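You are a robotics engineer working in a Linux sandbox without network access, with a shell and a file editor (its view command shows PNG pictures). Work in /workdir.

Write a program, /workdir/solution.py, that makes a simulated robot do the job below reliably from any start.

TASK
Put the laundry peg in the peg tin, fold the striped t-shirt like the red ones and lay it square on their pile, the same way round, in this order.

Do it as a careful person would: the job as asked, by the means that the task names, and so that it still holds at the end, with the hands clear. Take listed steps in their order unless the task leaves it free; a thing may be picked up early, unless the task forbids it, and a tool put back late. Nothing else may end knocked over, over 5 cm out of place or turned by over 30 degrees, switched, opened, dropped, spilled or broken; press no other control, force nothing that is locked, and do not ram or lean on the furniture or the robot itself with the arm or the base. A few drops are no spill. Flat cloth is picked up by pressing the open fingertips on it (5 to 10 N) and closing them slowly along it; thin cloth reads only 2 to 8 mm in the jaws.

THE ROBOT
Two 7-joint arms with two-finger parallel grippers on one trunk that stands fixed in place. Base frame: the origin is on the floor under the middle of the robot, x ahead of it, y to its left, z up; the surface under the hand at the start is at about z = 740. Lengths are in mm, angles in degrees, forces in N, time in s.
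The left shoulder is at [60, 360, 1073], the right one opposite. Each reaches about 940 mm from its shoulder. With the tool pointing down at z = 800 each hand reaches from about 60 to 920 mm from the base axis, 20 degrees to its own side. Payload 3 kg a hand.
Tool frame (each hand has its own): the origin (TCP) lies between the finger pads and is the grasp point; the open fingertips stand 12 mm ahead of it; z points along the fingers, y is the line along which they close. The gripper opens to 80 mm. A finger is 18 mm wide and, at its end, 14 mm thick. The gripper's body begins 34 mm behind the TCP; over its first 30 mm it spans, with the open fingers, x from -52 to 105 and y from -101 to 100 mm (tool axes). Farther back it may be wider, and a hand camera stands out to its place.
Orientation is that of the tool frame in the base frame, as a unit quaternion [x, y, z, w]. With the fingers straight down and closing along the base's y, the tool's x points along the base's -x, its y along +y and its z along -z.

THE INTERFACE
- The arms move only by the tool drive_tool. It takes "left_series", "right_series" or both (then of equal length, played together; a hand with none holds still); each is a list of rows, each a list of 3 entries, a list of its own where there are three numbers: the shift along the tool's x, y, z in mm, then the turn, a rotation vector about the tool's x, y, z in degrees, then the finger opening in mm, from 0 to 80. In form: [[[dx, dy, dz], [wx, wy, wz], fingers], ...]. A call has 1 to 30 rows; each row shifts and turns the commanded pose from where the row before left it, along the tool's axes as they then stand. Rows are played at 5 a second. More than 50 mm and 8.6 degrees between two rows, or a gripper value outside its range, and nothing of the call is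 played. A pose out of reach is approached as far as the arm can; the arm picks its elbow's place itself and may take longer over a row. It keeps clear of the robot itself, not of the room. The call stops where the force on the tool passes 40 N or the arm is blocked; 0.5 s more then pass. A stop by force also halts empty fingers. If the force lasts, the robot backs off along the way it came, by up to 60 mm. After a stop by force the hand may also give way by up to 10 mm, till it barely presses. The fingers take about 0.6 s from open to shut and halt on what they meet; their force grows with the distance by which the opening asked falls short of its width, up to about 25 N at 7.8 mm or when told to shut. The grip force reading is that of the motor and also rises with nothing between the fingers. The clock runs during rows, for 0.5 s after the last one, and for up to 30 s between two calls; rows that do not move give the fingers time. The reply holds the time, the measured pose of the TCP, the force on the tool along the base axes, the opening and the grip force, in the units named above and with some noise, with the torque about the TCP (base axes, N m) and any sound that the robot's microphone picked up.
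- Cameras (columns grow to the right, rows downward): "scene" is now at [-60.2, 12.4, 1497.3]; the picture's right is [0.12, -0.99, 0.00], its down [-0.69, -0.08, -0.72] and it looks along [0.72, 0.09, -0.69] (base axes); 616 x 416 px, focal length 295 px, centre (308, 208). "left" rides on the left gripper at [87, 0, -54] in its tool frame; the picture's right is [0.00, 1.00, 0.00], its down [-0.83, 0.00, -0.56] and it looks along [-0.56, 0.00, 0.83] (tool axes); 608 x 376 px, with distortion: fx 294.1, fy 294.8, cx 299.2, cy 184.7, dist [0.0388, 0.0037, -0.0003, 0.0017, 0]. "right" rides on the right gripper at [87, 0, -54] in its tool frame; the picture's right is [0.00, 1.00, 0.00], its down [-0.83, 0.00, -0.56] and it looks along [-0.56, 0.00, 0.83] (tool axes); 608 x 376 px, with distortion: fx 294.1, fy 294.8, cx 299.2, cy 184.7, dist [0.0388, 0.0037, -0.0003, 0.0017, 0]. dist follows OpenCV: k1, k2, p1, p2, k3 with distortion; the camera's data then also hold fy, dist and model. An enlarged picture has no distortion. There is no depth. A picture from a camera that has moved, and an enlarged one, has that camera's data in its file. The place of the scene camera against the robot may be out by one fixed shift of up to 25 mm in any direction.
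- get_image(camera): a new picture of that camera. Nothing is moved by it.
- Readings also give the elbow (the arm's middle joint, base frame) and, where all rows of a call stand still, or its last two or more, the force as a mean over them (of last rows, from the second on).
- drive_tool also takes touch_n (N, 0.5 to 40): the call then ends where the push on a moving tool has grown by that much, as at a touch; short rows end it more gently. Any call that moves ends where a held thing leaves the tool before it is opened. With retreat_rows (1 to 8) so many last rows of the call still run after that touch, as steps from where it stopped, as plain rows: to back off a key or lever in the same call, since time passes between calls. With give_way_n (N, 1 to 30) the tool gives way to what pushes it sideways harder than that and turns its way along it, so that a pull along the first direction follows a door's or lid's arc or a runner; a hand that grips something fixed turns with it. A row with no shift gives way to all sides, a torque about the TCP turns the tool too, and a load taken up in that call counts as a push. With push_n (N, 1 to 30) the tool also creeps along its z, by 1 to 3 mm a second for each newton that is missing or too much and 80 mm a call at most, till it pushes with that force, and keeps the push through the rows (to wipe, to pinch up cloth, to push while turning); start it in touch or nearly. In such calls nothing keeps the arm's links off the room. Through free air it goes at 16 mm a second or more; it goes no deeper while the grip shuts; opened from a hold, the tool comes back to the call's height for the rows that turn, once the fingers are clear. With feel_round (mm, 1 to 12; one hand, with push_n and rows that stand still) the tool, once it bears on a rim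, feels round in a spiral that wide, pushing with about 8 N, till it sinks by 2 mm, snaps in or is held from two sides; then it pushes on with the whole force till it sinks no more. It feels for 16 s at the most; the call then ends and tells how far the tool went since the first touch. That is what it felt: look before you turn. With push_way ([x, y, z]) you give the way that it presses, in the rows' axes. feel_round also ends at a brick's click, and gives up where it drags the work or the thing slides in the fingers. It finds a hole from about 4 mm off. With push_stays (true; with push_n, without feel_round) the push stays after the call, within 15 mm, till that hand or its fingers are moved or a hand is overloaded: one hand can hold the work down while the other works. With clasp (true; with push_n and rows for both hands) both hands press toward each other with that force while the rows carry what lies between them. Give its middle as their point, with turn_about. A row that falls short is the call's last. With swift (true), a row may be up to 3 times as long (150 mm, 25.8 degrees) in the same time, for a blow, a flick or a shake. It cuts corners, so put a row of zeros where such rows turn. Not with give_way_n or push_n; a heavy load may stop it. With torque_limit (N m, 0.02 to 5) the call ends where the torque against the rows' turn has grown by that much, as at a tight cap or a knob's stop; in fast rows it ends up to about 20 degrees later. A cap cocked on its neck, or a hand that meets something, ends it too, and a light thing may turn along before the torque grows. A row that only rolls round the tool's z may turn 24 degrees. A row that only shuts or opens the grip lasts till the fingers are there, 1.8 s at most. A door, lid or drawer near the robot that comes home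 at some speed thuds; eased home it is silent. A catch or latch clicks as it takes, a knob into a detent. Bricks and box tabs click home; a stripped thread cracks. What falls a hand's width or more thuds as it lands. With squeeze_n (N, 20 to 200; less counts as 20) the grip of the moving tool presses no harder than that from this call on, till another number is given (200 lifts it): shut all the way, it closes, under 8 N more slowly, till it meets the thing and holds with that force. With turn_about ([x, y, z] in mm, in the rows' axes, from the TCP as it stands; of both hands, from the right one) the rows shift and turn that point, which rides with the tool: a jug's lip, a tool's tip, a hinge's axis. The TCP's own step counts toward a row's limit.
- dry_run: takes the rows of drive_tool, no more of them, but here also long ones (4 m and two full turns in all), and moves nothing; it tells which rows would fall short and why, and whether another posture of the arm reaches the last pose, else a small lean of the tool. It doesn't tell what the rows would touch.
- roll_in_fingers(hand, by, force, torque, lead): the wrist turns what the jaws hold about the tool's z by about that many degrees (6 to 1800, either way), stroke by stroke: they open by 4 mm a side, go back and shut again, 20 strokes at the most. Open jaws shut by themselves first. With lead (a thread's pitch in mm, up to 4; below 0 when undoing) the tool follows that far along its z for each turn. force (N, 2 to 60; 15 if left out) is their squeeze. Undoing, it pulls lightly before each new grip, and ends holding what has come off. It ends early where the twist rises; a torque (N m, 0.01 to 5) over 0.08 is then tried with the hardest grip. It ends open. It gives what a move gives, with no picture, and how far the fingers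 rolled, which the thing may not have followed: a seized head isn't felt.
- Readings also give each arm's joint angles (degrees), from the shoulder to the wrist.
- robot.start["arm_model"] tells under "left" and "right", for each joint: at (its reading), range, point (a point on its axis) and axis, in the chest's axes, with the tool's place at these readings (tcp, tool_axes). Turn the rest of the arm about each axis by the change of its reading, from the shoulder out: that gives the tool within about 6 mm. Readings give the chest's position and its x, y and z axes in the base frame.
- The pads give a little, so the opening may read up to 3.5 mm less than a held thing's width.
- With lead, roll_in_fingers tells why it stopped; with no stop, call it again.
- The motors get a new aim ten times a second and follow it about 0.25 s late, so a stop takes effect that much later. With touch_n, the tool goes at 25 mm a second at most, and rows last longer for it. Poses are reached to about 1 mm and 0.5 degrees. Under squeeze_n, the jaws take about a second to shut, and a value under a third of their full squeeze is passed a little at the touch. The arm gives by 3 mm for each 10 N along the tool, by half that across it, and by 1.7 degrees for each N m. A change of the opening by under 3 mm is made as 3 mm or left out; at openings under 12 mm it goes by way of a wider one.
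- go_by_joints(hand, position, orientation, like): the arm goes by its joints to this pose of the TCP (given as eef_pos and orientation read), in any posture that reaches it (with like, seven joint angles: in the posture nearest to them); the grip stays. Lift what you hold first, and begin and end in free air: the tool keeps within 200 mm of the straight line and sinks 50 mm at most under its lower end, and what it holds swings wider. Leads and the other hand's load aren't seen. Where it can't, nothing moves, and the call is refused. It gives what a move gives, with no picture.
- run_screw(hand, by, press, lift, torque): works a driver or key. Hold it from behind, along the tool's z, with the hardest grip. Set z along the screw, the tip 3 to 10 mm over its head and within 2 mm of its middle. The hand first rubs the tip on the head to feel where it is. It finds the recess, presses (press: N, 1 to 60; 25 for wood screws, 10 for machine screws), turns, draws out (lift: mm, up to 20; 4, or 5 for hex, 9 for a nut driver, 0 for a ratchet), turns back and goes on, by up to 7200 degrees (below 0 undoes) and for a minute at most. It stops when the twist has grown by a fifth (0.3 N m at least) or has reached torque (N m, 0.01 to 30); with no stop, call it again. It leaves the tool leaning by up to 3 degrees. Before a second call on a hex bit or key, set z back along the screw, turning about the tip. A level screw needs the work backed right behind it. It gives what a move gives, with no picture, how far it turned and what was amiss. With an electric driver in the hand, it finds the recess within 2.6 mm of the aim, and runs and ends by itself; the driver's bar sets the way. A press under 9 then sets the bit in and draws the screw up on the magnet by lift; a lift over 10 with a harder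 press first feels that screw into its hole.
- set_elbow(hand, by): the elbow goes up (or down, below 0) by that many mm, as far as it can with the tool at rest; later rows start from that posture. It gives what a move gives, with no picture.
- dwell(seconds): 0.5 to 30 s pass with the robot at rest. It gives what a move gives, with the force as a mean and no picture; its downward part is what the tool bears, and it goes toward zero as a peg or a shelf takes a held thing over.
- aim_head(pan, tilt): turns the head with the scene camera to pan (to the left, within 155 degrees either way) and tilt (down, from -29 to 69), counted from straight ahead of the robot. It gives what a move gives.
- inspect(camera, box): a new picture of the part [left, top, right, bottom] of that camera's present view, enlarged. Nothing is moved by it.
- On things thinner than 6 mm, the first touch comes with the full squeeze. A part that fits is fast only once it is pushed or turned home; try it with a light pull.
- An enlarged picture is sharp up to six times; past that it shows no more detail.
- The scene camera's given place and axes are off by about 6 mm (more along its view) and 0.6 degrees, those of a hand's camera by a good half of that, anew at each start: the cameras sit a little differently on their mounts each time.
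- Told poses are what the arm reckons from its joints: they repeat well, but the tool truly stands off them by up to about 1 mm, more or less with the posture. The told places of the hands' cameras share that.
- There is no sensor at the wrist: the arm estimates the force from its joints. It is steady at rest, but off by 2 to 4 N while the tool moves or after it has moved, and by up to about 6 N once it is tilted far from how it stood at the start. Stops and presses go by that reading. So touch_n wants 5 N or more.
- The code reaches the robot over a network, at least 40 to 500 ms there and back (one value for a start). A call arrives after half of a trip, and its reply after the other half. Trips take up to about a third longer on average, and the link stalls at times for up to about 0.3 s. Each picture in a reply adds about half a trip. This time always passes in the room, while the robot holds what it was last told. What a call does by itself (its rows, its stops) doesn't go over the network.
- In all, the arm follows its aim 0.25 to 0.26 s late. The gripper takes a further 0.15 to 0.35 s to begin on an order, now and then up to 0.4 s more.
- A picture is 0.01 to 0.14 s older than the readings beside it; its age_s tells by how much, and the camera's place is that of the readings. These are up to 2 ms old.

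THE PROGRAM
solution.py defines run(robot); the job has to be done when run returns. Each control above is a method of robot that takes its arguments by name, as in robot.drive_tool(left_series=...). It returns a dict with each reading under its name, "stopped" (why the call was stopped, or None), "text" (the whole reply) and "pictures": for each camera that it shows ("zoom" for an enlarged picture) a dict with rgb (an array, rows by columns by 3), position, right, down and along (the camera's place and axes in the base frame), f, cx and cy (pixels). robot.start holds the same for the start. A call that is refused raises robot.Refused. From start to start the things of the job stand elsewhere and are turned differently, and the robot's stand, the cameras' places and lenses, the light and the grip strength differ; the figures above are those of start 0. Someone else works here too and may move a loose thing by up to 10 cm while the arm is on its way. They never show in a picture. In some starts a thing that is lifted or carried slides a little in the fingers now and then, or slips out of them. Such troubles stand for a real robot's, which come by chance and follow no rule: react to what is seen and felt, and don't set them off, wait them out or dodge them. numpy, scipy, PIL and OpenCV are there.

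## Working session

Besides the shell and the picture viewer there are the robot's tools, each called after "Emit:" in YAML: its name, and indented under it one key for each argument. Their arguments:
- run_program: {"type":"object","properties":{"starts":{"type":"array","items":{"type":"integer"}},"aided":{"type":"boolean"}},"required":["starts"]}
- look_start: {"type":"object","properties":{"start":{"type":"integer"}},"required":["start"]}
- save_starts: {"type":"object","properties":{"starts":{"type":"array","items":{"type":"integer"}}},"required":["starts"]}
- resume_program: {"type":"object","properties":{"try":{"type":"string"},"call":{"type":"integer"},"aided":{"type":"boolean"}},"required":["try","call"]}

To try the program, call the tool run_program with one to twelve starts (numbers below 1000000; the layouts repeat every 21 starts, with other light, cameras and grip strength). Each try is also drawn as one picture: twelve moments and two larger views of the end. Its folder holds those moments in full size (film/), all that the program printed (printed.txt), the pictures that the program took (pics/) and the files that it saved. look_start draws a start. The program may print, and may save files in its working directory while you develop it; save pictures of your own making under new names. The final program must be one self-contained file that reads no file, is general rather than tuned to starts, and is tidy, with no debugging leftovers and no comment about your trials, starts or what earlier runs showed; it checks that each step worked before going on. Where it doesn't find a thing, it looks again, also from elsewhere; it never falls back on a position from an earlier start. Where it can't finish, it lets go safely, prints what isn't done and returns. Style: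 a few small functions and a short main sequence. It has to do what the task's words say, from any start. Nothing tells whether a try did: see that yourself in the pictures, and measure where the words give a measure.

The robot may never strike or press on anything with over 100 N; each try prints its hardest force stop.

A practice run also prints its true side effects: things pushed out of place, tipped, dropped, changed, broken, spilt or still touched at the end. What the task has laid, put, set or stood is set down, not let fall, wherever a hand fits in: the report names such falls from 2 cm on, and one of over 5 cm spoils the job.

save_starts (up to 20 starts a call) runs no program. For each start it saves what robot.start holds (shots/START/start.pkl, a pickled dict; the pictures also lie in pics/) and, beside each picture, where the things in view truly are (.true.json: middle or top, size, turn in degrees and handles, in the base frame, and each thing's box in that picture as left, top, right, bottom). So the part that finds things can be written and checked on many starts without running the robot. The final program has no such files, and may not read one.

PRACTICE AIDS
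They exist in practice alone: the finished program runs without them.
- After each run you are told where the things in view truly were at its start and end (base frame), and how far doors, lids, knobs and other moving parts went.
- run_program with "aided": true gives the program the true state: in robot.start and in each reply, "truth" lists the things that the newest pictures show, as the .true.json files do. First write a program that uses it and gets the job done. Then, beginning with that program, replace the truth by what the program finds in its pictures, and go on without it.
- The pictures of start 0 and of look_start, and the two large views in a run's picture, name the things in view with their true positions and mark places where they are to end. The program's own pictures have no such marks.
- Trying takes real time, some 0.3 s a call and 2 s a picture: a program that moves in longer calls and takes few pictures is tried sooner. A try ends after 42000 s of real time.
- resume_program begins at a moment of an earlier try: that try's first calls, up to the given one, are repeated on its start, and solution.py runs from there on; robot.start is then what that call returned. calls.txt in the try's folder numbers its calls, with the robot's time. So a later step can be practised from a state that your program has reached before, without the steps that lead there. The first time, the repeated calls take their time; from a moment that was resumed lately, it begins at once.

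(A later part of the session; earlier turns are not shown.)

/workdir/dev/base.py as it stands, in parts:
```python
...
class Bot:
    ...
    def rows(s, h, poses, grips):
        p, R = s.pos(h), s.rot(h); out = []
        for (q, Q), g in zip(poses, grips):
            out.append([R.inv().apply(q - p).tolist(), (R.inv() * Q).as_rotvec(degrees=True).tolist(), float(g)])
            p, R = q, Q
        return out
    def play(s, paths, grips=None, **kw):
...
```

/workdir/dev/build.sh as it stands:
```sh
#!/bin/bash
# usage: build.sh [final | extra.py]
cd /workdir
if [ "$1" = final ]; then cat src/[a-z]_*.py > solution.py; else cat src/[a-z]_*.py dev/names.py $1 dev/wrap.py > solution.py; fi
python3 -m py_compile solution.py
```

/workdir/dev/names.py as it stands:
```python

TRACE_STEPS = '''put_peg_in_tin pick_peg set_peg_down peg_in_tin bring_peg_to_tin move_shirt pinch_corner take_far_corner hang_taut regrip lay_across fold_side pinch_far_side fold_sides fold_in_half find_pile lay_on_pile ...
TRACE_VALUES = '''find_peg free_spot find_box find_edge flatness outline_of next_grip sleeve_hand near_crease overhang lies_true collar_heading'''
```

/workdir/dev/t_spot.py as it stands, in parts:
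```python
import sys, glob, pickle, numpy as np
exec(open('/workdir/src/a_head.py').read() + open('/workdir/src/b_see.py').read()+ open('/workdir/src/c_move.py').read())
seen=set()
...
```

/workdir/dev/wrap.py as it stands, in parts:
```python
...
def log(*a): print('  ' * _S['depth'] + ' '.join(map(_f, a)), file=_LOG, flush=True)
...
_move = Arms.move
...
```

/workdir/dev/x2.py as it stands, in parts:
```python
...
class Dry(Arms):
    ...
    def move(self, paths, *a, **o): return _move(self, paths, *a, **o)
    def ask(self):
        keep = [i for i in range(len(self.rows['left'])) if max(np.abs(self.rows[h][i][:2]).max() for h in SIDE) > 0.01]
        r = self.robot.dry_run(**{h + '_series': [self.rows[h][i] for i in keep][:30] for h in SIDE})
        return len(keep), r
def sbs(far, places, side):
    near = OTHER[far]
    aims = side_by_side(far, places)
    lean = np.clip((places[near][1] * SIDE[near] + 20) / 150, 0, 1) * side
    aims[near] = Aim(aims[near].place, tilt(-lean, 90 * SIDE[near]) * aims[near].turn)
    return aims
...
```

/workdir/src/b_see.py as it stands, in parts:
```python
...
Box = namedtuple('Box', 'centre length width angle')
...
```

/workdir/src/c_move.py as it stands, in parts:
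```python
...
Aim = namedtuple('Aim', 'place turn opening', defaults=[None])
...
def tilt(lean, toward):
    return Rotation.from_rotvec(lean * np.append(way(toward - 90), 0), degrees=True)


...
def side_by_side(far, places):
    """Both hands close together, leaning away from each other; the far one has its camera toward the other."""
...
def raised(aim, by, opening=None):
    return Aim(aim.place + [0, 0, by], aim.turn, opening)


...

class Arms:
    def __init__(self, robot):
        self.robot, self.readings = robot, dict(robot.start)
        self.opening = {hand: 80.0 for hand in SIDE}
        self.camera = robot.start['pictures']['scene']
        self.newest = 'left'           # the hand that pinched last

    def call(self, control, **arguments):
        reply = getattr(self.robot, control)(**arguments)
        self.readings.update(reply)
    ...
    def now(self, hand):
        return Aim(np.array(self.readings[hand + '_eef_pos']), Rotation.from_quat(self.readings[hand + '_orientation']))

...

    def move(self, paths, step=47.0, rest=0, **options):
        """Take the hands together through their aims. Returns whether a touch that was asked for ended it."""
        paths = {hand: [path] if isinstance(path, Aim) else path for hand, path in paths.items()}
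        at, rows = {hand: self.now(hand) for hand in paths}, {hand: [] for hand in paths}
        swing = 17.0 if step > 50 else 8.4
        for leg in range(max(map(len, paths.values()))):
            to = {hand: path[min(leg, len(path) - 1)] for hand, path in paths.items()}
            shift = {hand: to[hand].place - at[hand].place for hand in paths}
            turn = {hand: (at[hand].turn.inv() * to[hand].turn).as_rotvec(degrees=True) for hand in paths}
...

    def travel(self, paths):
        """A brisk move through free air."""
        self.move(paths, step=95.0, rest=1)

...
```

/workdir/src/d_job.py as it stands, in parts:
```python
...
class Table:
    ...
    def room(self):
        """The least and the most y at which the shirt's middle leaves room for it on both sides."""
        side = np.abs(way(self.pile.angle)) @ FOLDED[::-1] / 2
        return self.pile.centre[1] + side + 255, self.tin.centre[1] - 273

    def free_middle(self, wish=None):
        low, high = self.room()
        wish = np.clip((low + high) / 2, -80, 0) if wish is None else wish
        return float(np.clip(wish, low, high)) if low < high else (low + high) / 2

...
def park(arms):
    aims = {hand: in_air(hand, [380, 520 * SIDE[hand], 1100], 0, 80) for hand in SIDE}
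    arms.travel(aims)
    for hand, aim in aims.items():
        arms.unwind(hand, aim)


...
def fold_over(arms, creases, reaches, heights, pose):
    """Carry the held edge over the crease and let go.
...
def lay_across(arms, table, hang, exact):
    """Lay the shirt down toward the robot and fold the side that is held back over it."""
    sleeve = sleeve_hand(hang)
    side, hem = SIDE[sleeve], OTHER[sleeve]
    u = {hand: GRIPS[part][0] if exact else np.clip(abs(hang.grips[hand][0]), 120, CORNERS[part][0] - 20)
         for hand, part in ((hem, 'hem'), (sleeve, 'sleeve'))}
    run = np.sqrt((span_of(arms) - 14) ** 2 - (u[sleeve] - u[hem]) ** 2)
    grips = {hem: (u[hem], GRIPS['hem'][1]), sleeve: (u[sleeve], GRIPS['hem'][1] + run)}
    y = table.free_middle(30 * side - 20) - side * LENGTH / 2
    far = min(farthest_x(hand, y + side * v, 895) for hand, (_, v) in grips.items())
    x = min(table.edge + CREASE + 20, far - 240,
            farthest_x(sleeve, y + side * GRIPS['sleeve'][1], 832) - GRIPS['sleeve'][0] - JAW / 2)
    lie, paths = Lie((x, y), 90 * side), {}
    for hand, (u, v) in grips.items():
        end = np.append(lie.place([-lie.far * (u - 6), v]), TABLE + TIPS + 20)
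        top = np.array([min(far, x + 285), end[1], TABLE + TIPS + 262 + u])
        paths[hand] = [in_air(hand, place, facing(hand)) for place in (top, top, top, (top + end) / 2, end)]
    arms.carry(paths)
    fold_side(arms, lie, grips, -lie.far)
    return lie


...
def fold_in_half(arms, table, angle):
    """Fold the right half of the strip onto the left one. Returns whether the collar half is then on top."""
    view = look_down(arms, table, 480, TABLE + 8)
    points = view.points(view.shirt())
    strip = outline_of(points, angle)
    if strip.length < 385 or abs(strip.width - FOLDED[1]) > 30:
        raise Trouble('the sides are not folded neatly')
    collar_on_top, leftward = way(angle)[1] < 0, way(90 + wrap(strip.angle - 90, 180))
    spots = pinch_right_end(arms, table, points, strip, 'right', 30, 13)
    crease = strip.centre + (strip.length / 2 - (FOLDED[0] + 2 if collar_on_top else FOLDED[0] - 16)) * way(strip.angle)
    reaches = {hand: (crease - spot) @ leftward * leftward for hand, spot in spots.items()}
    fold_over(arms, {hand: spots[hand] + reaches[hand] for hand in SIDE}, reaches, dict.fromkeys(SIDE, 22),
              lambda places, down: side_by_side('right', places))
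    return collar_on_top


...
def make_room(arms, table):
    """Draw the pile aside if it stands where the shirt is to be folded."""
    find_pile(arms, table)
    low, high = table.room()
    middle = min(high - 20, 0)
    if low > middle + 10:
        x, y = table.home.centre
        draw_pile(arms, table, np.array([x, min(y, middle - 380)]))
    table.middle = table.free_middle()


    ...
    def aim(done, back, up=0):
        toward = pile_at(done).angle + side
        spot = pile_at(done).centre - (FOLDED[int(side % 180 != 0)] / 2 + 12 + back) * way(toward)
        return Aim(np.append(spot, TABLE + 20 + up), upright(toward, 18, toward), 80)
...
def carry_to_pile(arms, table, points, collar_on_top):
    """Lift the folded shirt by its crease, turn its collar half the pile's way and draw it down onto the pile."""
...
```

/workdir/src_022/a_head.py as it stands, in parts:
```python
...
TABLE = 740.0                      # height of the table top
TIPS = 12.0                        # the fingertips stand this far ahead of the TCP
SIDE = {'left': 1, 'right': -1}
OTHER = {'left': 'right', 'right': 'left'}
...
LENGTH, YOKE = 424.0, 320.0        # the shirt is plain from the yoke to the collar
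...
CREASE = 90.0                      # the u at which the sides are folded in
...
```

```bash
cd /workdir; for n in 4 9; do echo == $n; cat runs/025_start$n/log.txt | cut -c1-1600; done
```

```text
== 4
VARIANT 624 -50
#1 t1.8 r4 swift L[379,520,1100] F[0,-2,1] w79.9 g0 q[-6,-38,-18,148,-11,69,-17] R[381,-520,1100] F[-1,-1,2] w79.9 g0 q[-5,-38,-19,148,-12,69,-16] 
#2 t4.9 r11 swift L[550,-123,882] F[0,0,-1] w79.9 g0 q[36,32,9,109,-25,21,34] R[699,-384,882] F[0,-2,1] w79.9 g0 q[6,40,-10,85,5,75,-5] 
side 0 25 (stopped,text,left hand would fall short,truth,pictures) left hand would fall short: row 19 (row 19: the arm would meet the other arm; short by 12.0 mm and 1.0 degrees; another posture of the arm reaches the last pose)
side 12 25 (stopped,text,every row is in reach,truth,pictures) every row is in reach
side 22 25 (stopped,text,every row is in reach,truth,pictures) every row is in reach
== 9
VARIANT 664 0
#1 t1.7 r5 swift L[380,520,1100] F[0,-2,-2] w79.9 g0 q[-8,-37,-16,148,-10,68,-17] R[380,-520,1100] F[-1,1,-2] w79.9 g0 q[-7,-37,-17,148,-11,68,-17] 
#2 t4.4 r11 swift L[589,-73,880] F[0,0,-1] w79.9 g0 q[30,31,8,111,-21,19,26] R[739,-334,880] F[0,0,-1] w79.9 g0 q[5,49,-5,70,4,81,0] 
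side 0 26 (stopped,text,left hand would fall short,right hand would fall short,truth,pictures) left hand would fall short: row 16 (row 16: the arm would meet the other arm; short by 22.0 mm and 1.0 degrees; another posture of the arm reaches the last pose) | right hand would fall short: row 23, 24 (row 23: the arm would meet the other arm; short by 22.0 mm and 1.0 degrees; no clear posture reaches the last pose from here)
side 12 26 (stopped,text,left hand would fall short,right hand would fall short,truth,pictures) left hand would fall short: row 18 (row 18: the arm would meet the other arm; short by 18.0 mm and 2.0 degrees; another posture of the arm reaches the last pose) | right hand would fall short: row 23 (row 23: the arm would meet the other arm; short by 13.0 mm and 1.0 degrees; no clear posture reaches the last pose from here)
side 22 26 (stopped,text,left hand would fall short,right hand would fall short,truth,pictures) left hand would fall short: row 18 (row 18: the arm would meet the other arm; short by 10.0 mm and 1.0 degrees; another posture of the arm reaches the last pose) | right hand would fall short: row 23 (row 23: joint 2 at its end (1 is at the shoulder); short by 7.0 mm and 0.0 degrees; no clear posture reaches the last pose from here)
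```

```bash
cd /workdir; python3 - <<'EOF'
import json,glob
for n in range(21):
    f=sorted(glob.glob(f'shots/{n}/pics/*scene*.true.json'))
    if not f: print(n,'none'); continue
    T=json.load(open(f[0])); T=T if isinstance(T,list) else T.get('things',T)
    tin=[t for t in T if t['name']=='peg tin']; red=[t for t in T if t['name'].startswith('folded')]; sh=[t for t in T if t['name'].startswith('striped')]
    print(n,'tin',[(t['centre'][:2],t.get('size'),t.get('yaw')) for t in tin],'pile',[(t['centre'][:2],t['yaw']+90) for t in red[:1]],'shirt',[t['centre'][:2] for t in sh])
s=open('dev/x2.py').read()
s=s[:s.index('def sbs')]+'''def sbs(far, places, side, more):
    near = OTHER[far]
    aims = side_by_side(far, places)
    share = np.clip((places[near][1] * SIDE[near] + 20) / 120, 0, 1)
    aims[near] = Aim(aims[near].place, tilt(-share * side, 90 * SIDE[near]) * tilt(share * more, 0) * aims[near].turn)
    return aims
def dev_run(robot):
    arms = Arms(robot)
    k = _N % 12
    for x in (624, 645, 664):
      y = (-170, -150, -130, -110, -90, -80, -70, -60, -50, -35, -20, 0)[k]
      log('VARIANT', x, y)
      park(arms)
      spots = {'right': np.array([x + 75., y - 182]), 'left': np.array([x - 75., y - 182])}
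      aims = side_by_side('right', {h: np.append(s - [0, 22], TABLE + TIPS) for h, s in spots.items()})
      arms.travel({hand: raised(aim._replace(place=aim.place + [0, 130 * SIDE[hand], 0]), 130) for hand, aim in aims.items()})
      for side, more in ((0, 0), (14, 0), (22, 0), (14, 8)):
        d = Dry(arms); d.readings.update({h + '_width': 2 for h in SIDE})
        d.move({hand: [raised(aim, 13 + z, 45) for z in (65, 25, 0)] for hand, aim in aims.items()}, step=95)
        reaches = {hand: np.array([0, 201.]) for hand in SIDE}
        fold_over(d, {hand: spots[hand] + reaches[hand] for hand in SIDE}, reaches, dict.fromkeys(SIDE, 22), lambda places, down: sbs('right', places, side, more))
        n, r = d.ask()
        log('side', side, more, n, re.sub(r'; (no clear|another) posture[^)]*|hand would fall short|\\(1 is at the shoulder\\)', '', r['text'][:900].replace('\\n', ' | ')))
'''
open('dev/x2.py','w').write(s)
EOF
dev/build.sh dev/x2.py
```

```text
0 tin [([740.0, 400.0], [125.0, 85.0, 35.0], 0.0)] pile [([763.0, -341.0], 26.0)] shirt [[801.0, 102.0]]
1 tin [([740.0, 250.0], [125.0, 85.0, 35.0], 0.0)] pile [([835.0, -435.0], 12.0)] shirt [[721.0, -50.0]]
2 tin [([740.0, 250.0], [125.0, 85.0, 35.0], 0.0)] pile [([773.0, -421.0], 16.0)] shirt [[708.0, -57.0]]
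3 tin [([740.0, 350.0], [125.0, 85.0, 35.0], 0.0)] pile [] shirt [[737.0, 79.0]]
4 tin [([740.0, 350.0], [125.0, 85.0, 35.0], 0.0)] pile [([688.0, -373.0], 0.0)] shirt [[689.0, 44.0]]
5 tin [([790.0, 200.0], [125.0, 85.0, 35.0], 0.0)] pile [([788.0, -536.0], 9.0)] shirt [[782.0, -70.0]]
6 tin [([790.0, 400.0], [125.0, 85.0, 35.0], 0.0)] pile [([754.0, -358.0], -14.0)] shirt [[731.0, 33.0]]
7 tin [([740.0, 350.0], [125.0, 85.0, 35.0], 0.0)] pile [([741.0, -358.0], 6.0)] shirt [[735.0, 8.0]]
8 tin [([740.0, 150.0], [125.0, 85.0, 35.0], 0.0)] pile [] shirt [[753.0, -155.0]]
9 tin [([740.0, 250.0], [125.0, 85.0, 35.0], 0.0)] pile [] shirt [[702.0, -75.0]]
10 tin [([740.0, 300.0], [125.0, 85.0, 35.0], 0.0)] pile [] shirt [[762.0, -1.0]]
11 tin [([740.0, 350.0], [125.0, 85.0, 35.0], 0.0)] pile [] shirt [[686.0, 9.0]]
12 tin [] pile [] shirt [[686.0, -159.0]]
13 tin [([740.0, 350.0], [125.0, 85.0, 35.0], 0.0)] pile [([813.0, -328.0], 16.0)] shirt [[767.0, 52.0]]
14 tin [([740.0, 350.0], [125.0, 85.0, 35.0], 0.0)] pile [] shirt [[722.0, 32.0]]
15 tin [([740.0, 300.0], [125.0, 85.0, 35.0], 0.0)] pile [([798.0, -439.0], 12.0)] shirt [[737.0, -70.0]]
16 tin [([740.0, 350.0], [125.0, 85.0, 35.0], 0.0)] pile [([777.0, -353.0], 14.0)] shirt [[692.0, 27.0]]
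17 tin [([740.0, 250.0], [125.0, 85.0, 35.0], 0.0)] pile [([784.0, -502.0], -28.0)] shirt [[777.0, -111.0]]
18 tin [([806.0, -240.0], [125.0, 85.0, 35.0], -45.0)] pile [([430.0, -761.0], -74.0)] shirt [[599.0, -465.0]]
19 tin [([740.0, 400.0], [125.0, 85.0, 35.0], 0.0)] pile [([712.0, -268.0], 1.0)] shirt [[781.0, 111.0]]
20 tin [([740.0, 250.0], [125.0, 85.0, 35.0], 0.0)] pile [([725.0, -481.0], -20.0)] shirt [[798.0, -118.0]]
```

Emit:
run_program:
  starts: [0,1,2,3,4,5,6,7,8,9,10,11]
  aided: true

```text
start 0: the program ran to its end; ended at 27 s after 19 calls; force stops 0; side effects: none; picture: runs/026_start0/film.png
truly, at the start (base frame, mm): laundry peg middle [622.0, -131.0, 748.0], turned -34.0 degrees; tin top [740.0, 400.0, 744.0], turned 0.0 degrees; striped t-shirt middle [801.0, 102.0, 762.0], its own corners (two of the hem, then the upper outer ends) [[752.0, 74.0, 743.0], [804.0, 108.0, 742.0], [839.0, 43.0, 741.0], [747.0, 212.0, 742.0]], the middle of its top edge [843.0, 141.0, 742.0], 22% lying open; folded red t-shirt middle [763.0, -341.0, 771.0], turned -64.0 degrees; folded red t-shirt middle [760.0, -341.0, 750.0], turned -67.0 degrees; peg tin middle [740.0, 400.0, 757.0], turned 0.0 degrees
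truly, at the end (base frame, mm): laundry peg middle [622.0, -131.0, 748.0], turned -34.0 degrees; tin top [740.0, 400.0, 744.0], turned 0.0 degrees; striped t-shirt middle [801.0, 102.0, 762.0], its own corners (two of the hem, then the upper outer ends) [[752.0, 74.0, 743.0], [804.0, 108.0, 742.0], [839.0, 43.0, 741.0], [747.0, 212.0, 742.0]], the middle of its top edge [843.0, 141.0, 742.0], 22% lying open; folded red t-shirt middle [763.0, -341.0, 771.0], turned -64.0 degrees; folded red t-shirt middle [760.0, -341.0, 750.0], turned -67.0 degrees
sim time 25.5

start 1: the program ran to its end; ended at 19 s after 18 calls; force stops 0; side effects: none; picture: runs/026_start1/film.png
truly, at the start (base frame, mm): laundry peg middle [690.0, -282.0, 748.0], turned -3.0 degrees; tin top [740.0, 250.0, 744.0], turned 0.0 degrees; striped t-shirt middle [721.0, -50.0, 762.0], its own corners (two of the hem, then the upper outer ends) [[670.0, -72.0, 743.0], [725.0, -44.0, 742.0], [752.0, -112.0, 741.0], [679.0, 66.0, 742.0]], the middle of its top edge [767.0, -15.0, 742.0], 22% lying open; peg tin middle [740.0, 250.0, 757.0], turned 0.0 degrees; folded red t-shirt middle [835.0, -435.0, 771.0], turned -78.0 degrees; folded red t-shirt middle [834.0, -426.0, 750.0], turned -80.0 degrees
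truly, at the end (base frame, mm): laundry peg middle [690.0, -282.0, 748.0], turned -3.0 degrees; tin top [740.0, 250.0, 744.0], turned 0.0 degrees; striped t-shirt middle [721.0, -50.0, 762.0], its own corners (two of the hem, then the upper outer ends) [[670.0, -72.0, 743.0], [725.0, -44.0, 742.0], [752.0, -112.0, 741.0], [679.0, 66.0, 742.0]], the middle of its top edge [767.0, -15.0, 742.0], 22% lying open; folded red t-shirt middle [835.0, -435.0, 771.0], turned -78.0 degrees; folded red t-shirt middle [834.0, -426.0, 750.0], turned -80.0 degrees
sim time 18.1

start 2: the program ran to its end; ended at 18 s after 18 calls; force stops 0; side effects: none; picture: runs/026_start2/film.png
truly, at the start (base frame, mm): laundry peg middle [671.0, -228.0, 748.0], turned -78.0 degrees; tin top [740.0, 250.0, 744.0], turned 0.0 degrees; striped t-shirt middle [708.0, -57.0, 762.0], its own corners (two of the hem, then the upper outer ends) [[653.0, -63.0, 743.0], [714.0, -53.0, 742.0], [720.0, -126.0, 741.0], [703.0, 66.0, 742.0]], the middle of its top edge [763.0, -39.0, 742.0], 22% lying open; peg tin middle [740.0, 250.0, 757.0], turned 0.0 degrees; folded red t-shirt middle [773.0, -421.0, 771.0], turned -74.0 degrees; folded red t-shirt middle [771.0, -413.0, 750.0], turned -77.0 degrees
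truly, at the end (base frame, mm): laundry peg middle [671.0, -228.0, 748.0], turned -78.0 degrees; tin top [740.0, 250.0, 744.0], turned 0.0 degrees; striped t-shirt middle [708.0, -57.0, 762.0], its own corners (two of the hem, then the upper outer ends) [[653.0, -63.0, 743.0], [714.0, -53.0, 742.0], [720.0, -126.0, 741.0], [703.0, 66.0, 742.0]], the middle of its top edge [763.0, -39.0, 742.0], 22% lying open; folded red t-shirt middle [773.0, -421.0, 771.0], turned -74.0 degrees; folded red t-shirt middle [771.0, -413.0, 750.0], turned -77.0 degrees
sim time 17.7

start 3: the program ran to its end; ended at 19 s after 18 calls; force stops 0; side effects: none; picture: runs/026_start3/film.png
truly, at the start (base frame, mm): laundry peg middle [604.0, -82.0, 748.0], turned 130.0 degrees; tin top [740.0, 350.0, 744.0], turned 0.0 degrees; striped t-shirt middle [737.0, 79.0, 762.0], its own corners (two of the hem, then the upper outer ends) [[695.0, 44.0, 743.0], [740.0, 86.0, 742.0], [785.0, 28.0, 741.0], [665.0, 179.0, 742.0]], the middle of its top edge [773.0, 125.0, 742.0], 22% lying open; peg tin middle [740.0, 350.0, 757.0], turned 0.0 degrees
truly, at the end (base frame, mm): laundry peg middle [604.0, -82.0, 748.0], turned 130.0 degrees; tin top [740.0, 350.0, 744.0], turned 0.0 degrees; striped t-shirt middle [737.0, 79.0, 762.0], its own corners (two of the hem, then the upper outer ends) [[695.0, 44.0, 743.0], [740.0, 86.0, 742.0], [785.0, 28.0, 741.0], [665.0, 179.0, 742.0]], the middle of its top edge [773.0, 125.0, 742.0], 22% lying open; folded red t-shirt middle [869.0, -389.0, 771.0], turned -118.0 degrees; folded red t-shirt middle [868.0, -380.0, 750.0], turned -121.0 degrees
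sim time 18.5

start 4: the program ran to its end; ended at 16 s after 18 calls; force stops 0; side effects: none; picture: runs/026_start4/film.png
truly, at the start (base frame, mm): laundry peg middle [663.0, -196.0, 748.0], turned -82.0 degrees; tin top [740.0, 350.0, 744.0], turned 0.0 degrees; striped t-shirt middle [689.0, 44.0, 762.0], its own corners (two of the hem, then the upper outer ends) [[636.0, 29.0, 743.0], [694.0, 49.0, 742.0], [711.0, -22.0, 741.0], [664.0, 165.0, 742.0]], the middle of its top edge [740.0, 72.0, 742.0], 22% lying open; folded red t-shirt middle [688.0, -373.0, 771.0], turned -90.0 degrees; folded red t-shirt middle [686.0, -371.0, 750.0], turned -92.0 degrees; peg tin middle [740.0, 350.0, 757.0], turned 0.0 degrees
truly, at the end (base frame, mm): laundry peg middle [663.0, -196.0, 748.0], turned -82.0 degrees; tin top [740.0, 350.0, 744.0], turned 0.0 degrees; striped t-shirt middle [689.0, 44.0, 762.0], its own corners (two of the hem, then the upper outer ends) [[636.0, 29.0, 743.0], [694.0, 49.0, 742.0], [711.0, -22.0, 741.0], [664.0, 165.0, 742.0]], the middle of its top edge [740.0, 72.0, 742.0], 22% lying open; folded red t-shirt middle [688.0, -373.0, 771.0], turned -90.0 degrees; folded red t-shirt middle [686.0, -371.0, 750.0], turned -92.0 degrees
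sim time 15.8

start 5: the program ran to its end; ended at 18 s after 18 calls; force stops 0; side effects: none; picture: runs/026_start5/film.png
truly, at the start (base frame, mm): laundry peg middle [833.0, -294.0, 748.0], turned 168.0 degrees; tin top [790.0, 200.0, 744.0], turned 0.0 degrees; striped t-shirt middle [782.0, -70.0, 762.0], its own corners (two of the hem, then the upper outer ends) [[728.0, -84.0, 743.0], [787.0, -65.0, 742.0], [804.0, -136.0, 741.0], [758.0, 51.0, 742.0]], the middle of its top edge [833.0, -43.0, 742.0], 22% lying open; peg tin middle [790.0, 200.0, 757.0], turned 0.0 degrees; folded red t-shirt middle [788.0, -536.0, 771.0], turned -81.0 degrees; folded red t-shirt middle [788.0, -527.0, 750.0], turned -83.0 degrees
truly, at the end (base frame, mm): laundry peg middle [833.0, -294.0, 748.0], turned 168.0 degrees; tin top [790.0, 200.0, 744.0], turned 0.0 degrees; striped t-shirt middle [782.0, -70.0, 762.0], its own corners (two of the hem, then the upper outer ends) [[728.0, -84.0, 743.0], [787.0, -65.0, 742.0], [804.0, -136.0, 741.0], [758.0, 51.0, 742.0]], the middle of its top edge [833.0, -43.0, 742.0], 22% lying open; folded red t-shirt middle [788.0, -536.0, 771.0], turned -81.0 degrees; folded red t-shirt middle [788.0, -527.0, 750.0], turned -83.0 degrees; peg tin middle [790.0, 200.0, 757.0], turned 0.0 degrees
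sim time 16.7

start 6: the program ran to its end; ended at 21 s after 18 calls; force stops 0; side effects: none; picture: runs/026_start6/film.png
truly, at the start (base frame, mm): laundry peg middle [717.0, -52.0, 748.0], turned 0.0 degrees; tin top [790.0, 400.0, 744.0], turned 0.0 degrees; striped t-shirt middle [731.0, 33.0, 763.0], its own corners (two of the hem, then the upper outer ends) [[673.0, 31.0, 742.0], [737.0, 36.0, 742.0], [735.0, -38.0, 751.0], [736.0, 156.0, 741.0]], the middle of its top edge [787.0, 46.0, 742.0], 22% lying open; peg tin middle [790.0, 400.0, 757.0], turned 0.0 degrees; folded red t-shirt middle [754.0, -358.0, 771.0], turned -104.0 degrees; folded red t-shirt middle [752.0, -356.0, 750.0], turned -107.0 degrees
truly, at the end (base frame, mm): tin top [790.0, 400.0, 744.0], turned 0.0 degrees; striped t-shirt middle [731.0, 33.0, 763.0], its own corners (two of the hem, then the upper outer ends) [[673.0, 31.0, 742.0], [737.0, 36.0, 742.0], [735.0, -38.0, 751.0], [736.0, 156.0, 741.0]], the middle of its top edge [787.0, 46.0, 742.0], 22% lying open; folded red t-shirt middle [754.0, -358.0, 771.0], turned -104.0 degrees; folded red t-shirt middle [752.0, -356.0, 750.0], turned -107.0 degrees
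sim time 19.3

start 7: the program ran to its end; ended at 18 s after 18 calls; force stops 0; side effects: none; picture: runs/026_start7/film.png
truly, at the start (base frame, mm): laundry peg middle [664.0, -202.0, 748.0], turned -179.0 degrees; tin top [740.0, 350.0, 744.0], turned 0.0 degrees; striped t-shirt middle [735.0, 8.0, 762.0], its own corners (two of the hem, then the upper outer ends) [[693.0, -28.0, 743.0], [737.0, 15.0, 742.0], [784.0, -41.0, 741.0], [659.0, 106.0, 741.0]], the middle of its top edge [768.0, 55.0, 742.0], 22% lying open; peg tin middle [740.0, 350.0, 757.0], turned 0.0 degrees; folded red t-shirt middle [741.0, -358.0, 771.0], turned -84.0 degrees; folded red t-shirt middle [741.0, -352.0, 750.0], turned -87.0 degrees
truly, at the end (base frame, mm): laundry peg middle [664.0, -202.0, 748.0], turned -179.0 degrees; tin top [740.0, 350.0, 744.0], turned 0.0 degrees; striped t-shirt middle [735.0, 8.0, 762.0], its own corners (two of the hem, then the upper outer ends) [[693.0, -28.0, 743.0], [737.0, 15.0, 742.0], [784.0, -41.0, 741.0], [659.0, 106.0, 741.0]], the middle of its top edge [768.0, 55.0, 742.0], 22% lying open; folded red t-shirt middle [741.0, -358.0, 771.0], turned -84.0 degrees; folded red t-shirt middle [741.0, -352.0, 750.0], turned -87.0 degrees
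sim time 16.8

start 8: the program ran to its end; ended at 16 s after 18 calls; force stops 0; side effects: none; picture: runs/026_start8/film.png
truly, at the start (base frame, mm): laundry peg middle [830.0, -319.0, 748.0], turned -166.0 degrees; tin top [740.0, 150.0, 744.0], turned 0.0 degrees; striped t-shirt middle [753.0, -155.0, 762.0], its own corners (two of the hem, then the upper outer ends) [[704.0, -183.0, 743.0], [756.0, -149.0, 742.0], [790.0, -214.0, 741.0], [699.0, -44.0, 742.0]], the middle of its top edge [795.0, -117.0, 742.0], 22% lying open; peg tin middle [740.0, 150.0, 757.0], turned 0.0 degrees
truly, at the end (base frame, mm): laundry peg middle [830.0, -319.0, 748.0], turned -166.0 degrees; tin top [740.0, 150.0, 744.0], turned 0.0 degrees; striped t-shirt middle [753.0, -155.0, 762.0], its own corners (two of the hem, then the upper outer ends) [[704.0, -183.0, 743.0], [756.0, -149.0, 742.0], [790.0, -214.0, 741.0], [699.0, -44.0, 742.0]], the middle of its top edge [795.0, -117.0, 742.0], 22% lying open; folded red t-shirt middle [774.0, -601.0, 771.0], turned -56.0 degrees; folded red t-shirt middle [769.0, -603.0, 750.0], turned -59.0 degrees; peg tin middle [740.0, 150.0, 757.0], turned 0.0 degrees
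sim time 15.1

start 9: the program ran to its end; ended at 20 s after 18 calls; force stops 0; side effects: none; picture: runs/026_start9/film.png
truly, at the start (base frame, mm): laundry peg middle [794.0, -301.0, 748.0], turned -29.0 degrees; tin top [740.0, 250.0, 744.0], turned 0.0 degrees; striped t-shirt middle [702.0, -75.0, 762.0], its own corners (two of the hem, then the upper outer ends) [[653.0, -102.0, 743.0], [706.0, -69.0, 742.0], [739.0, -135.0, 741.0], [652.0, 37.0, 742.0]], the middle of its top edge [746.0, -38.0, 742.0], 22% lying open; peg tin middle [740.0, 250.0, 757.0], turned 0.0 degrees
truly, at the end (base frame, mm): laundry peg middle [794.0, -301.0, 748.0], turned -29.0 degrees; tin top [740.0, 250.0, 744.0], turned 0.0 degrees; striped t-shirt middle [702.0, -75.0, 762.0], its own corners (two of the hem, then the upper outer ends) [[653.0, -102.0, 743.0], [706.0, -69.0, 742.0], [739.0, -135.0, 741.0], [652.0, 37.0, 742.0]], the middle of its top edge [746.0, -38.0, 742.0], 22% lying open; folded red t-shirt middle [759.0, -486.0, 771.0], turned -69.0 degrees; folded red t-shirt middle [756.0, -482.0, 750.0], turned -72.0 degrees; peg tin middle [740.0, 250.0, 757.0], turned 0.0 degrees
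sim time 18.9

start 10: the program ran to its end; ended at 17 s after 18 calls; force stops 0; side effects: none; picture: runs/026_start10/film.png
truly, at the start (base frame, mm): laundry peg middle [578.0, -136.0, 748.0], turned 104.0 degrees; tin top [740.0, 300.0, 744.0], turned 0.0 degrees; striped t-shirt middle [762.0, -1.0, 762.0], its own corners (two of the hem, then the upper outer ends) [[725.0, -42.0, 743.0], [763.0, 6.0, 742.0], [817.0, -44.0, 741.0], [675.0, 87.0, 742.0]], the middle of its top edge [790.0, 50.0, 742.0], 22% lying open; peg tin middle [740.0, 300.0, 757.0], turned 0.0 degrees
truly, at the end (base frame, mm): laundry peg middle [578.0, -136.0, 748.0], turned 104.0 degrees; tin top [740.0, 300.0, 744.0], turned 0.0 degrees; striped t-shirt middle [762.0, -1.0, 762.0], its own corners (two of the hem, then the upper outer ends) [[725.0, -42.0, 743.0], [763.0, 6.0, 742.0], [817.0, -44.0, 741.0], [675.0, 87.0, 742.0]], the middle of its top edge [790.0, 50.0, 742.0], 22% lying open; folded red t-shirt middle [842.0, -395.0, 771.0], turned -92.0 degrees; folded red t-shirt middle [841.0, -394.0, 750.0], turned -95.0 degrees; peg tin middle [740.0, 300.0, 757.0], turned 0.0 degrees
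sim time 16.4

start 11: the program ran to its end; ended at 16 s after 18 calls; force stops 0; side effects: none; picture: runs/026_start11/film.png
truly, at the start (base frame, mm): laundry peg middle [726.0, -218.0, 748.0], turned 22.0 degrees; tin top [740.0, 350.0, 744.0], turned 0.0 degrees; striped t-shirt middle [686.0, 9.0, 762.0], its own corners (two of the hem, then the upper outer ends) [[643.0, -27.0, 743.0], [688.0, 16.0, 742.0], [734.0, -41.0, 741.0], [612.0, 108.0, 742.0]], the middle of its top edge [720.0, 56.0, 742.0], 22% lying open; peg tin middle [740.0, 350.0, 757.0], turned 0.0 degrees
truly, at the end (base frame, mm): laundry peg middle [726.0, -218.0, 748.0], turned 22.0 degrees; tin top [740.0, 350.0, 744.0], turned 0.0 degrees; striped t-shirt middle [686.0, 9.0, 762.0], its own corners (two of the hem, then the upper outer ends) [[643.0, -27.0, 743.0], [688.0, 16.0, 742.0], [734.0, -41.0, 741.0], [612.0, 108.0, 742.0]], the middle of its top edge [720.0, 56.0, 742.0], 22% lying open; folded red t-shirt middle [759.0, -395.0, 771.0], turned -109.0 degrees; folded red t-shirt middle [757.0, -389.0, 750.0], turned -112.0 degrees
sim time 15.4
```

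```bash
cd /workdir; for n in 0 1 2 3 4 5 6 7 8 9 10 11; do grep -v '^#' runs/026_start$n/log.txt | sed 's/the arm would meet the other arm/MEET/g; s/every row is in reach/ok/; s/ degrees//g' | cut -c1-200; done
```

```text
VARIANT 624 -170
side 0 0 27 ok
side 14 0 27 ok
side 22 0 27 ok
side 14 8 27 ok
VARIANT 645 -170
SHORT right 90 5 [720.0, -504.0, 882.0] 
SHORT left 213 25 [570.0, -244.0, 882.0] 
side 0 0 33 left : row 1, 2, 3, 4, 5, 6, 7, 8, 9 (row 1: joint 5 at its end ; short by 85.0 mm and 6.0) | right : row 30 (row 30: MEET; short by 9.0 mm and 1.0)
side 14 0 33 left : row 1, 2, 3, 4, 5, 6, 7, 8, 9 (row 1: joint 5 at its end ; short by 85.0 mm and 6.0) | right : row 28 (row 28: MEET; short by 11.0 mm and 1.0)
side 22 0 33 left : row 1, 2, 3, 4, 5, 6, 7, 8, 9 (row 1: joint 5 at its end ; short by 85.0 mm and 6.0)
side 14 8 33 left : row 1, 2, 3, 4, 5, 6, 7, 8, 9, 28 (row 1: joint 5 at its end ; short by 85.0 mm and 6.0)
VARIANT 664 -170
SHORT right 93 4 [739.0, -504.0, 882.0] 
SHORT left 213 24 [589.0, -244.0, 882.0] 
side 0 0 33 left : row 1, 2, 3, 4, 5, 6, 7, 8, 9, 10, 11 (row 1: joint 5 at its end ; short by 85.0 mm and 6.0) | right : row 28, 29, 30 (row 28: MEET; short by 8.0 mm and 1.0)
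side 14 0 33 left : row 1, 2, 3, 4, 5, 6, 7, 8, 9, 10, 11, 28 (row 1: joint 5 at its end ; short by 85.0 mm and 6.0)
side 22 0 33 left : row 1, 2, 3, 4, 5, 6, 7, 8, 9, 10, 11 (row 1: joint 5 at its end ; short by 85.0 mm and 6.0)
side 14 8 33 left : row 1, 2, 3, 4, 5, 6, 7, 8, 9, 10, 11 (row 1: joint 5 at its end ; short by 85.0 mm and 6.0)
VARIANT 624 -150
side 0 0 28 ok
side 14 0 28 ok
side 22 0 28 ok
side 14 8 28 ok
VARIANT 645 -150
side 0 0 28 ok
side 14 0 28 left : row 25 (row 25: MEET; short by 10.0 mm and 1.0)
side 22 0 28 ok
side 14 8 28 ok
VARIANT 664 -150
side 0 0 27 right : row 22, 23, 24 (row 22: MEET; short by 5.0 mm and 0.0)
side 14 0 27 left : row 22 (row 22: MEET; short by 12.0 mm and 1.0)
side 22 0 27 ok
side 14 8 27 ok
VARIANT 624 -130
side 0 0 26 left : row 23 (row 23: MEET; short by 10.0 mm and 0.0)
side 14 0 26 ok
side 22 0 26 ok
side 14 8 26 ok
VARIANT 645 -130
side 0 0 27 right : row 22 (row 22: MEET; short by 11.0 mm and 1.0)
side 14 0 27 ok
side 22 0 27 ok
side 14 8 27 ok
VARIANT 664 -130
side 0 0 28 right : row 23, 24, 25 (row 23: MEET; short by 15.0 mm and 2.0)
side 14 0 28 left : row 23 (row 23: MEET; short by 23.0 mm and 2.0)
side 22 0 28 ok
side 14 8 28 ok
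VARIANT 624 -110
side 0 0 26 left : row 21, 23 (row 21: MEET; short by 12.0 mm and 1.0)
side 14 0 26 ok
side 22 0 26 ok
side 14 8 26 ok
VARIANT 645 -110
side 0 0 26 right : row 23 (row 23: MEET; short by 21.0 mm and 3.0)
side 14 0 26 ok
side 22 0 26 ok
side 14 8 26 ok
VARIANT 664 -110
side 0 0 27 right : row 22, 23, 24 (row 22: MEET; short by 5.0 mm and 0.0)
side 14 0 27 ok
side 22 0 27 ok
side 14 8 27 ok
VARIANT 624 -90
side 0 0 26 left : row 21 (row 21: MEET; short by 23.0 mm and 2.0)
side 14 0 26 ok
side 22 0 26 ok
side 14 8 26 ok
VARIANT 645 -90
side 0 0 26 left : row 20 (row 20: MEET; short by 23.0 mm and 2.0)
side 14 0 26 ok
side 22 0 26 ok
side 14 8 26 ok
VARIANT 664 -90
side 0 0 26 right : row 21, 22 (row 21: MEET; short by 26.0 mm and 3.0)
side 14 0 26 left : row 20 (row 20: MEET; short by 12.0 mm and 1.0)
side 22 0 26 ok
side 14 8 26 left : row 23 (row 23: MEET; short by 10.0 mm and 0.0)
VARIANT 624 -80
side 0 0 26 right : row 21 (row 21: MEET; short by 11.0 mm and 1.0)
side 14 0 26 ok
side 22 0 26 ok
side 14 8 26 ok
VARIANT 645 -80
side 0 0 26 right : row 20, 22 (row 20: MEET; short by 11.0 mm and 1.0)
side 14 0 26 ok
side 22 0 26 ok
side 14 8 26 ok
VARIANT 664 -80
side 0 0 26 right : row 20, 21, 22 (row 20: MEET; short by 12.0 mm and 1.0)
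side 14 0 26 left : row 23 (row 23: MEET; short by 10.0 mm and 0.0)
side 22 0 26 left : row 23 (row 23: MEET; short by 10.0 mm and 0.0)
side 14 8 26 left : row 23 (row 23: MEET; short by 18.0 mm and 0.0)
VARIANT 624 -70
side 0 0 26 ok
side 14 0 26 ok
side 22 0 26 ok
side 14 8 26 ok
VARIANT 645 -70
side 0 0 26 ok
side 14 0 26 left : row 21 (row 21: MEET; short by 12.0 mm and 1.0)
side 22 0 26 ok
side 14 8 26 ok
VARIANT 664 -70
side 0 0 26 right : row 23 (row 23: MEET; short by 12.0 mm and 3.0)
side 14 0 26 left : row 20 (row 20: MEET; short by 23.0 mm and 2.0) | right : row 23 (row 23: MEET; short by 10.0 mm and 2.0)
side 22 0 26 right : row 23 (row 23: MEET; short by 9.0 mm and 2.0)
side 14 8 26 left : row 23 (row 23: MEET; short by 10.0 mm and 0.0)
VARIANT 624 -60
side 0 0 26 left : row 20 (row 20: MEET; short by 12.0 mm and 1.0)
side 14 0 26 ok
side 22 0 26 ok
side 14 8 26 ok
VARIANT 645 -60
side 0 0 26 left : row 19 (row 19: MEET; short by 12.0 mm and 1.0)
side 14 0 26 left : row 21 (row 21: MEET; short by 12.0 mm and 1.0)
side 22 0 26 ok
side 14 8 26 ok
VARIANT 664 -60
side 0 0 26 right : row 23 (row 23: MEET; short by 15.0 mm and 5.0)
side 14 0 26 left : row 20 (row 20: MEET; short by 12.0 mm and 1.0) | right : row 23 (row 23: MEET; short by 23.0 mm and 7.0)
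side 22 0 26 right : row 23 (row 23: MEET; short by 9.0 mm and 3.0)
side 14 8 26 left : row 23 (row 23: MEET; short by 10.0 mm and 0.0)
VARIANT 624 -50
side 0 0 26 left : row 20 (row 20: MEET; short by 12.0 mm and 1.0)
side 14 0 26 ok
side 22 0 26 ok
side 14 8 26 ok
VARIANT 645 -50
side 0 0 26 left : row 19 (row 19: MEET; short by 23.0 mm and 2.0)
side 14 0 26 left : row 21, 23 (row 21: MEET; short by 12.0 mm and 1.0)
side 22 0 26 left : row 23 (row 23: MEET; short by 10.0 mm and 0.0)
side 14 8 26 ok
VARIANT 664 -50
side 0 0 27 left : row 18, 25 (row 18: MEET; short by 12.0 mm and 1.0) | right : row 22, 23, 24, 25 (row 22: MEET; short by 3.0 mm and 0.0)
side 14 0 27 left : row 20, 25, 26 (row 20: MEET; short by 23.0 mm and 2.0) | right : row 23, 24, 25 (row 23: MEET; short by 8.0 mm and 3.0)
side 22 0 27 left : row 21 (row 21: MEET; short by 12.0 mm and 1.0) | right : row 24 (row 24: MEET; short by 9.0 mm and 3.0)
side 14 8 27 left : row 21 (row 21: MEET; short by 12.0 mm and 1.0) | right : row 24 (row 24: MEET; short by 4.0 mm and 2.0)
VARIANT 624 -35
side 0 0 26 ok
side 14 0 26 ok
side 22 0 26 ok
side 14 8 26 ok
VARIANT 645 -35
side 0 0 26 right : row 23 (row 23: MEET; short by 4.0 mm and 1.0)
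side 14 0 26 left : row 21 (row 21: MEET; short by 23.0 mm and 2.0)
side 22 0 26 right : row 23 (row 23: MEET; short by 9.0 mm and 3.0)
side 14 8 26 left : row 23 (row 23: MEET; short by 10.0 mm and 0.0)
VARIANT 664 -35
side 0 0 27 right : row 21, 22, 23, 24 (row 21: MEET; short by 5.0 mm and 1.0)
side 14 0 27 right : row 21 (row 21: MEET; short by 14.0 mm and 2.0)
side 22 0 27 ok
side 14 8 27 right : row 21 (row 21: MEET; short by 11.0 mm and 2.0)
VARIANT 624 -20
side 0 0 26 left : row 19 (row 19: MEET; short by 12.0 mm and 1.0)
side 14 0 26 left : row 23 (row 23: MEET; short by 10.0 mm and 0.0)
side 22 0 26 ok
side 14 8 26 ok
VARIANT 645 -20
side 0 0 27 left : row 25 (row 25: MEET; short by 11.0 mm and 1.0) | right : row 23, 24 (row 23: MEET; short by 11.0 mm and 5.0)
side 14 0 27 right : row 21, 23 (row 21: MEET; short by 11.0 mm and 2.0)
side 22 0 27 left : row 21 (row 21: MEET; short by 12.0 mm and 1.0)
side 14 8 27 left : row 23 (row 23: MEET; short by 7.0 mm and 0.0)
VARIANT 664 -20
side 0 0 27 right : row 21, 22, 23, 24, 25, 26, 27 (row 21: MEET; short by 27.0 mm and 5.0)
side 14 0 27 right : row 21, 22, 23 (row 21: MEET; short by 14.0 mm and 2.0)
side 22 0 27 right : row 20, 21 (row 20: MEET; short by 11.0 mm and 2.0)
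side 14 8 27 left : row 20 (row 20: MEET; short by 12.0 mm and 1.0)
VARIANT 624 0
side 0 0 27 ok
side 14 0 27 left : row 23 (row 23: MEET; short by 7.0 mm and 0.0)
side 22 0 27 left : row 23 (row 23: MEET; short by 7.0 mm and 0.0)
side 14 8 27 ok
VARIANT 645 0
side 0 0 27 right : row 21, 22, 23 (row 21: MEET; short by 4.0 mm and 1.0)
side 14 0 27 right : row 20 (row 20: MEET; short by 11.0 mm and 2.0)
side 22 0 27 left : row 20 (row 20: MEET; short by 12.0 mm and 1.0)
side 14 8 27 right : row 21 (row 21: MEET; short by 11.0 mm and 2.0)
VARIANT 664 0
side 0 0 27 left : row 17 (row 17: MEET; short by 22.0 mm and 1.0) | right : row 24, 25 (row 24: MEET; short by 23.0 mm and 1.0)
side 14 0 27 left : row 19 (row 19: MEET; short by 10.0 mm and 1.0) | right : row 24 (row 24: MEET; short by 14.0 mm and 1.0)
side 22 0 27 left : row 19 (row 19: MEET; short by 10.0 mm and 1.0) | right : row 24 (row 24: MEET; short by 11.0 mm and 0.0)
side 14 8 27 right : row 20, 24 (row 20: MEET; short by 9.0 mm and 2.0)
```

```bash
cd /workdir; cp -r src src_023; python3 - <<'EOF'
p='src/c_move.py'; s=open(p).read()
a=s.index("    def move(self, paths"); b=s.index("    def travel(self")
s=s[:a]+'''    def play(self, stations, **options):
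        """One call that takes the hands to these stations, a row for each. Returns why it was stopped, if it was."""
        series = {}
        for hand in stations[0]:
            aims = [self.now(hand)] + [station[hand] for station in stations]
            series[hand + '_series'] = [[at.turn.inv().apply(to.place - at.place).tolist(),
                                         (at.turn.inv() * to.turn).as_rotvec(degrees=True).tolist(), to.opening]
                                        for at, to in zip(aims, aims[1:])]
        return self.call('drive_tool', **series, **options)['stopped']

    def move(self, paths, step=47.0, rest=0, **options):
        """Take the hands together through their aims. Returns whether a touch that was asked for ended it."""
        paths = {hand: [path] if isinstance(path, Aim) else path for hand, path in paths.items()}
        todo = [{hand: self.now(hand) for hand in paths}]
        for leg in range(max(map(len, paths.values())) + rest):
            aims = {hand: path[min(leg, len(path) - 1)] for hand, path in paths.items()}
            self.opening.update({hand: float(aim.opening) for hand, aim in aims.items() if aim.opening is not None})
            todo += between(todo[-1], {hand: aim._replace(opening=self.opening[hand]) for hand, aim in aims.items()}, step)
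        if step > 50:
            options['swift'] = True
        del todo[0]
        while todo:
            stopped = self.play((between({h: self.now(h) for h in paths}, todo[0], step) + todo[1:])[:30], **options)
            if stopped and 'touch_n' in options and 'asked' in stopped:
                return True
            if stopped:
                raise (Slip if 'held thing left' in stopped else Trouble)(stopped)
            gaps = [sum(np.linalg.norm(aims[h].place - self.now(h).place) for h in paths) for aims in todo[:30]]
            cut_short = len(paths) > 1 and 'push_n' not in options and gaps[-1] > 14      # one arm waited for the other
            del todo[:np.argmin(gaps) + 1 if cut_short else 30]
        return False

'''+s[b:]
s=s.replace('''class Arms:
''','''def between(start, end, step):
    """The aims of the hands, row by row, on their straight way from start to end."""
    shift = {hand: end[hand].place - start[hand].place for hand in end}
    turn = {hand: (start[hand].turn.inv() * end[hand].turn).as_rotvec(degrees=True) for hand in end}
    swing = 17.0 if step > 50 else 8.4
    count = int(max(max(np.linalg.norm(shift[hand]) / step, np.linalg.norm(turn[hand]) / swing) for hand in end)) + 1
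    return [{hand: Aim(start[hand].place + share * shift[hand],
                       start[hand].turn * Rotation.from_rotvec(share * turn[hand], degrees=True), end[hand].opening)
             for hand in end} for share in np.arange(1, count + 1) / count]


class Arms:
''')
open(p,'w').write(s)

p='src/d_job.py'; s=open(p).read()
s=s.replace('''    fold_over(arms, {hand: spots[hand] + reaches[hand] for hand in SIDE}, reaches, dict.fromkeys(SIDE, 22),
              lambda places, down: side_by_side('right', places))
''','''
    def pose(places, _):
        aims, share = side_by_side('right', places), np.clip((places['left'][1] + 40) / 130, 0, 1)
        dodge = tilt(-20 * share, 90) * tilt(5 * share, 0)          # the left wrist makes way for the right forearm
        return {**aims, 'left': aims['left']._replace(turn=dodge * aims['left'].turn)}
    fold_over(arms, {hand: spots[hand] + reaches[hand] for hand in SIDE}, reaches, dict.fromkeys(SIDE, 22), pose)
''')
s=s.replace("y = table.free_middle(30 * side - 20) - side * LENGTH / 2","y = table.free_middle(18 * side - 62) - side * LENGTH / 2")
s=s.replace("x = min(table.edge + CREASE + 20, far - 240,","x = min(table.edge + CREASE + 20, 652, far - 240,")
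s=s.replace("self.tin.centre[1] - 273","self.tin.centre[1] - 288")
s=s.replace("middle = min(high - 20, 0)\n    if low > middle + 10:","middle = min(high, -80)\n    if low > min(high + 10, -40):")
open(p,'w').write(s)
EOF
grep -n "free_middle\|table.middle =" src/d_job.py
cat > dev/x2.py <<'EOF'

import os, time, re
_N = int(os.getcwd().split('start')[-1].split('_')[0]) if 'start' in os.getcwd() else 0
REAL = 1500
class Dry(Arms):
    def __init__(self, arms):
        self.robot, self.readings, self.opening = arms.robot, dict(arms.readings), dict(arms.opening)
        self.rows = {h: [] for h in SIDE}
    def call(self, control, **kw):
        for h in SIDE:
            a = self.now(h); p, t = a.place, a.turn
            for r in kw[h + '_series']:
                p = p + t.apply(r[0]); t = t * Rotation.from_rotvec(r[1], degrees=True)
                self.rows[h].append(r)
            self.readings[h + '_eef_pos'] = p; self.readings[h + '_orientation'] = t.as_quat()
        return {'stopped': None}
    def carry(self, paths, step=47, **o): return _move(self, paths, step=min(step * STEP, 95), **o)
    def move(self, paths, step=47, **o): return _move(self, paths, step=min(step * STEP, 95), **o)
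    def pinch(self, aims, *a): self.move({h: [raised(aim, 60), raised(aim, 8)] for h, aim in aims.items()}, step=95)
    def ask(self):
        keep = [i for i in range(len(self.rows['left'])) if max(np.abs(self.rows[h][i][:2]).max() for h in SIDE) > 0.01]
        r = self.robot.dry_run(**{h + '_series': [self.rows[h][i] for i in keep][:30] for h in SIDE})
        return len(keep), re.sub(r'; (no clear|another) posture[^)]*|hand would fall short|\(1 is at the shoulder\)', '', r['text'][:900].replace('\n', ' | '))
STEP = 2
def dev_run(robot):
    global park, pinch_right_end
    arms = Arms(robot)
    real_park, real_pinch = park, pinch_right_end
    k = _N % 12
    x, y = (624, 652)[k % 2], (-140, -110, -80, -60, -45, -30)[k // 2]
    class T: height_under = lambda *a: 10
    for top in (True, False):
      for angle in (10, 0):
        crease = y + (17 if top else -1); centre = np.array([x, crease + 114.])
        T.pile = Box(np.array([min(x + 12, 650), min(-240, crease - 175)]), 229, 189, angle)
        points = centre + np.random.uniform(-1, 1, (5000, 2)) * [94, 114]
        d = Dry(arms)
        def first(a): real_park(arms)
        def travel(paths):
            if not d.rows['left']:
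                arms.travel(paths); d.readings = dict(arms.readings); d.readings.update({h + '_width': 5 for h in SIDE})
        d.travel = travel
        park = lambda a: None if d.rows['left'] else real_park(arms)
        carry_to_pile(d, T(), points, top)
        log('VARIANT', x, y, 'collar on top', top, 'pile', T.pile.centre, angle, *d.ask())
EOF
dev/build.sh dev/x2.py; for n in 0 5; do python3 dev/fake.py $n 2>&1 | tail -2; done
```

```text
21:        self.middle = self.free_middle()
29:    def free_middle(self, wish=None):
377:    y = table.free_middle(18 * side - 62) - side * LENGTH / 2
528:    table.middle = table.free_middle()
sim time 18.0
{}
sim time 17.0
{}
```

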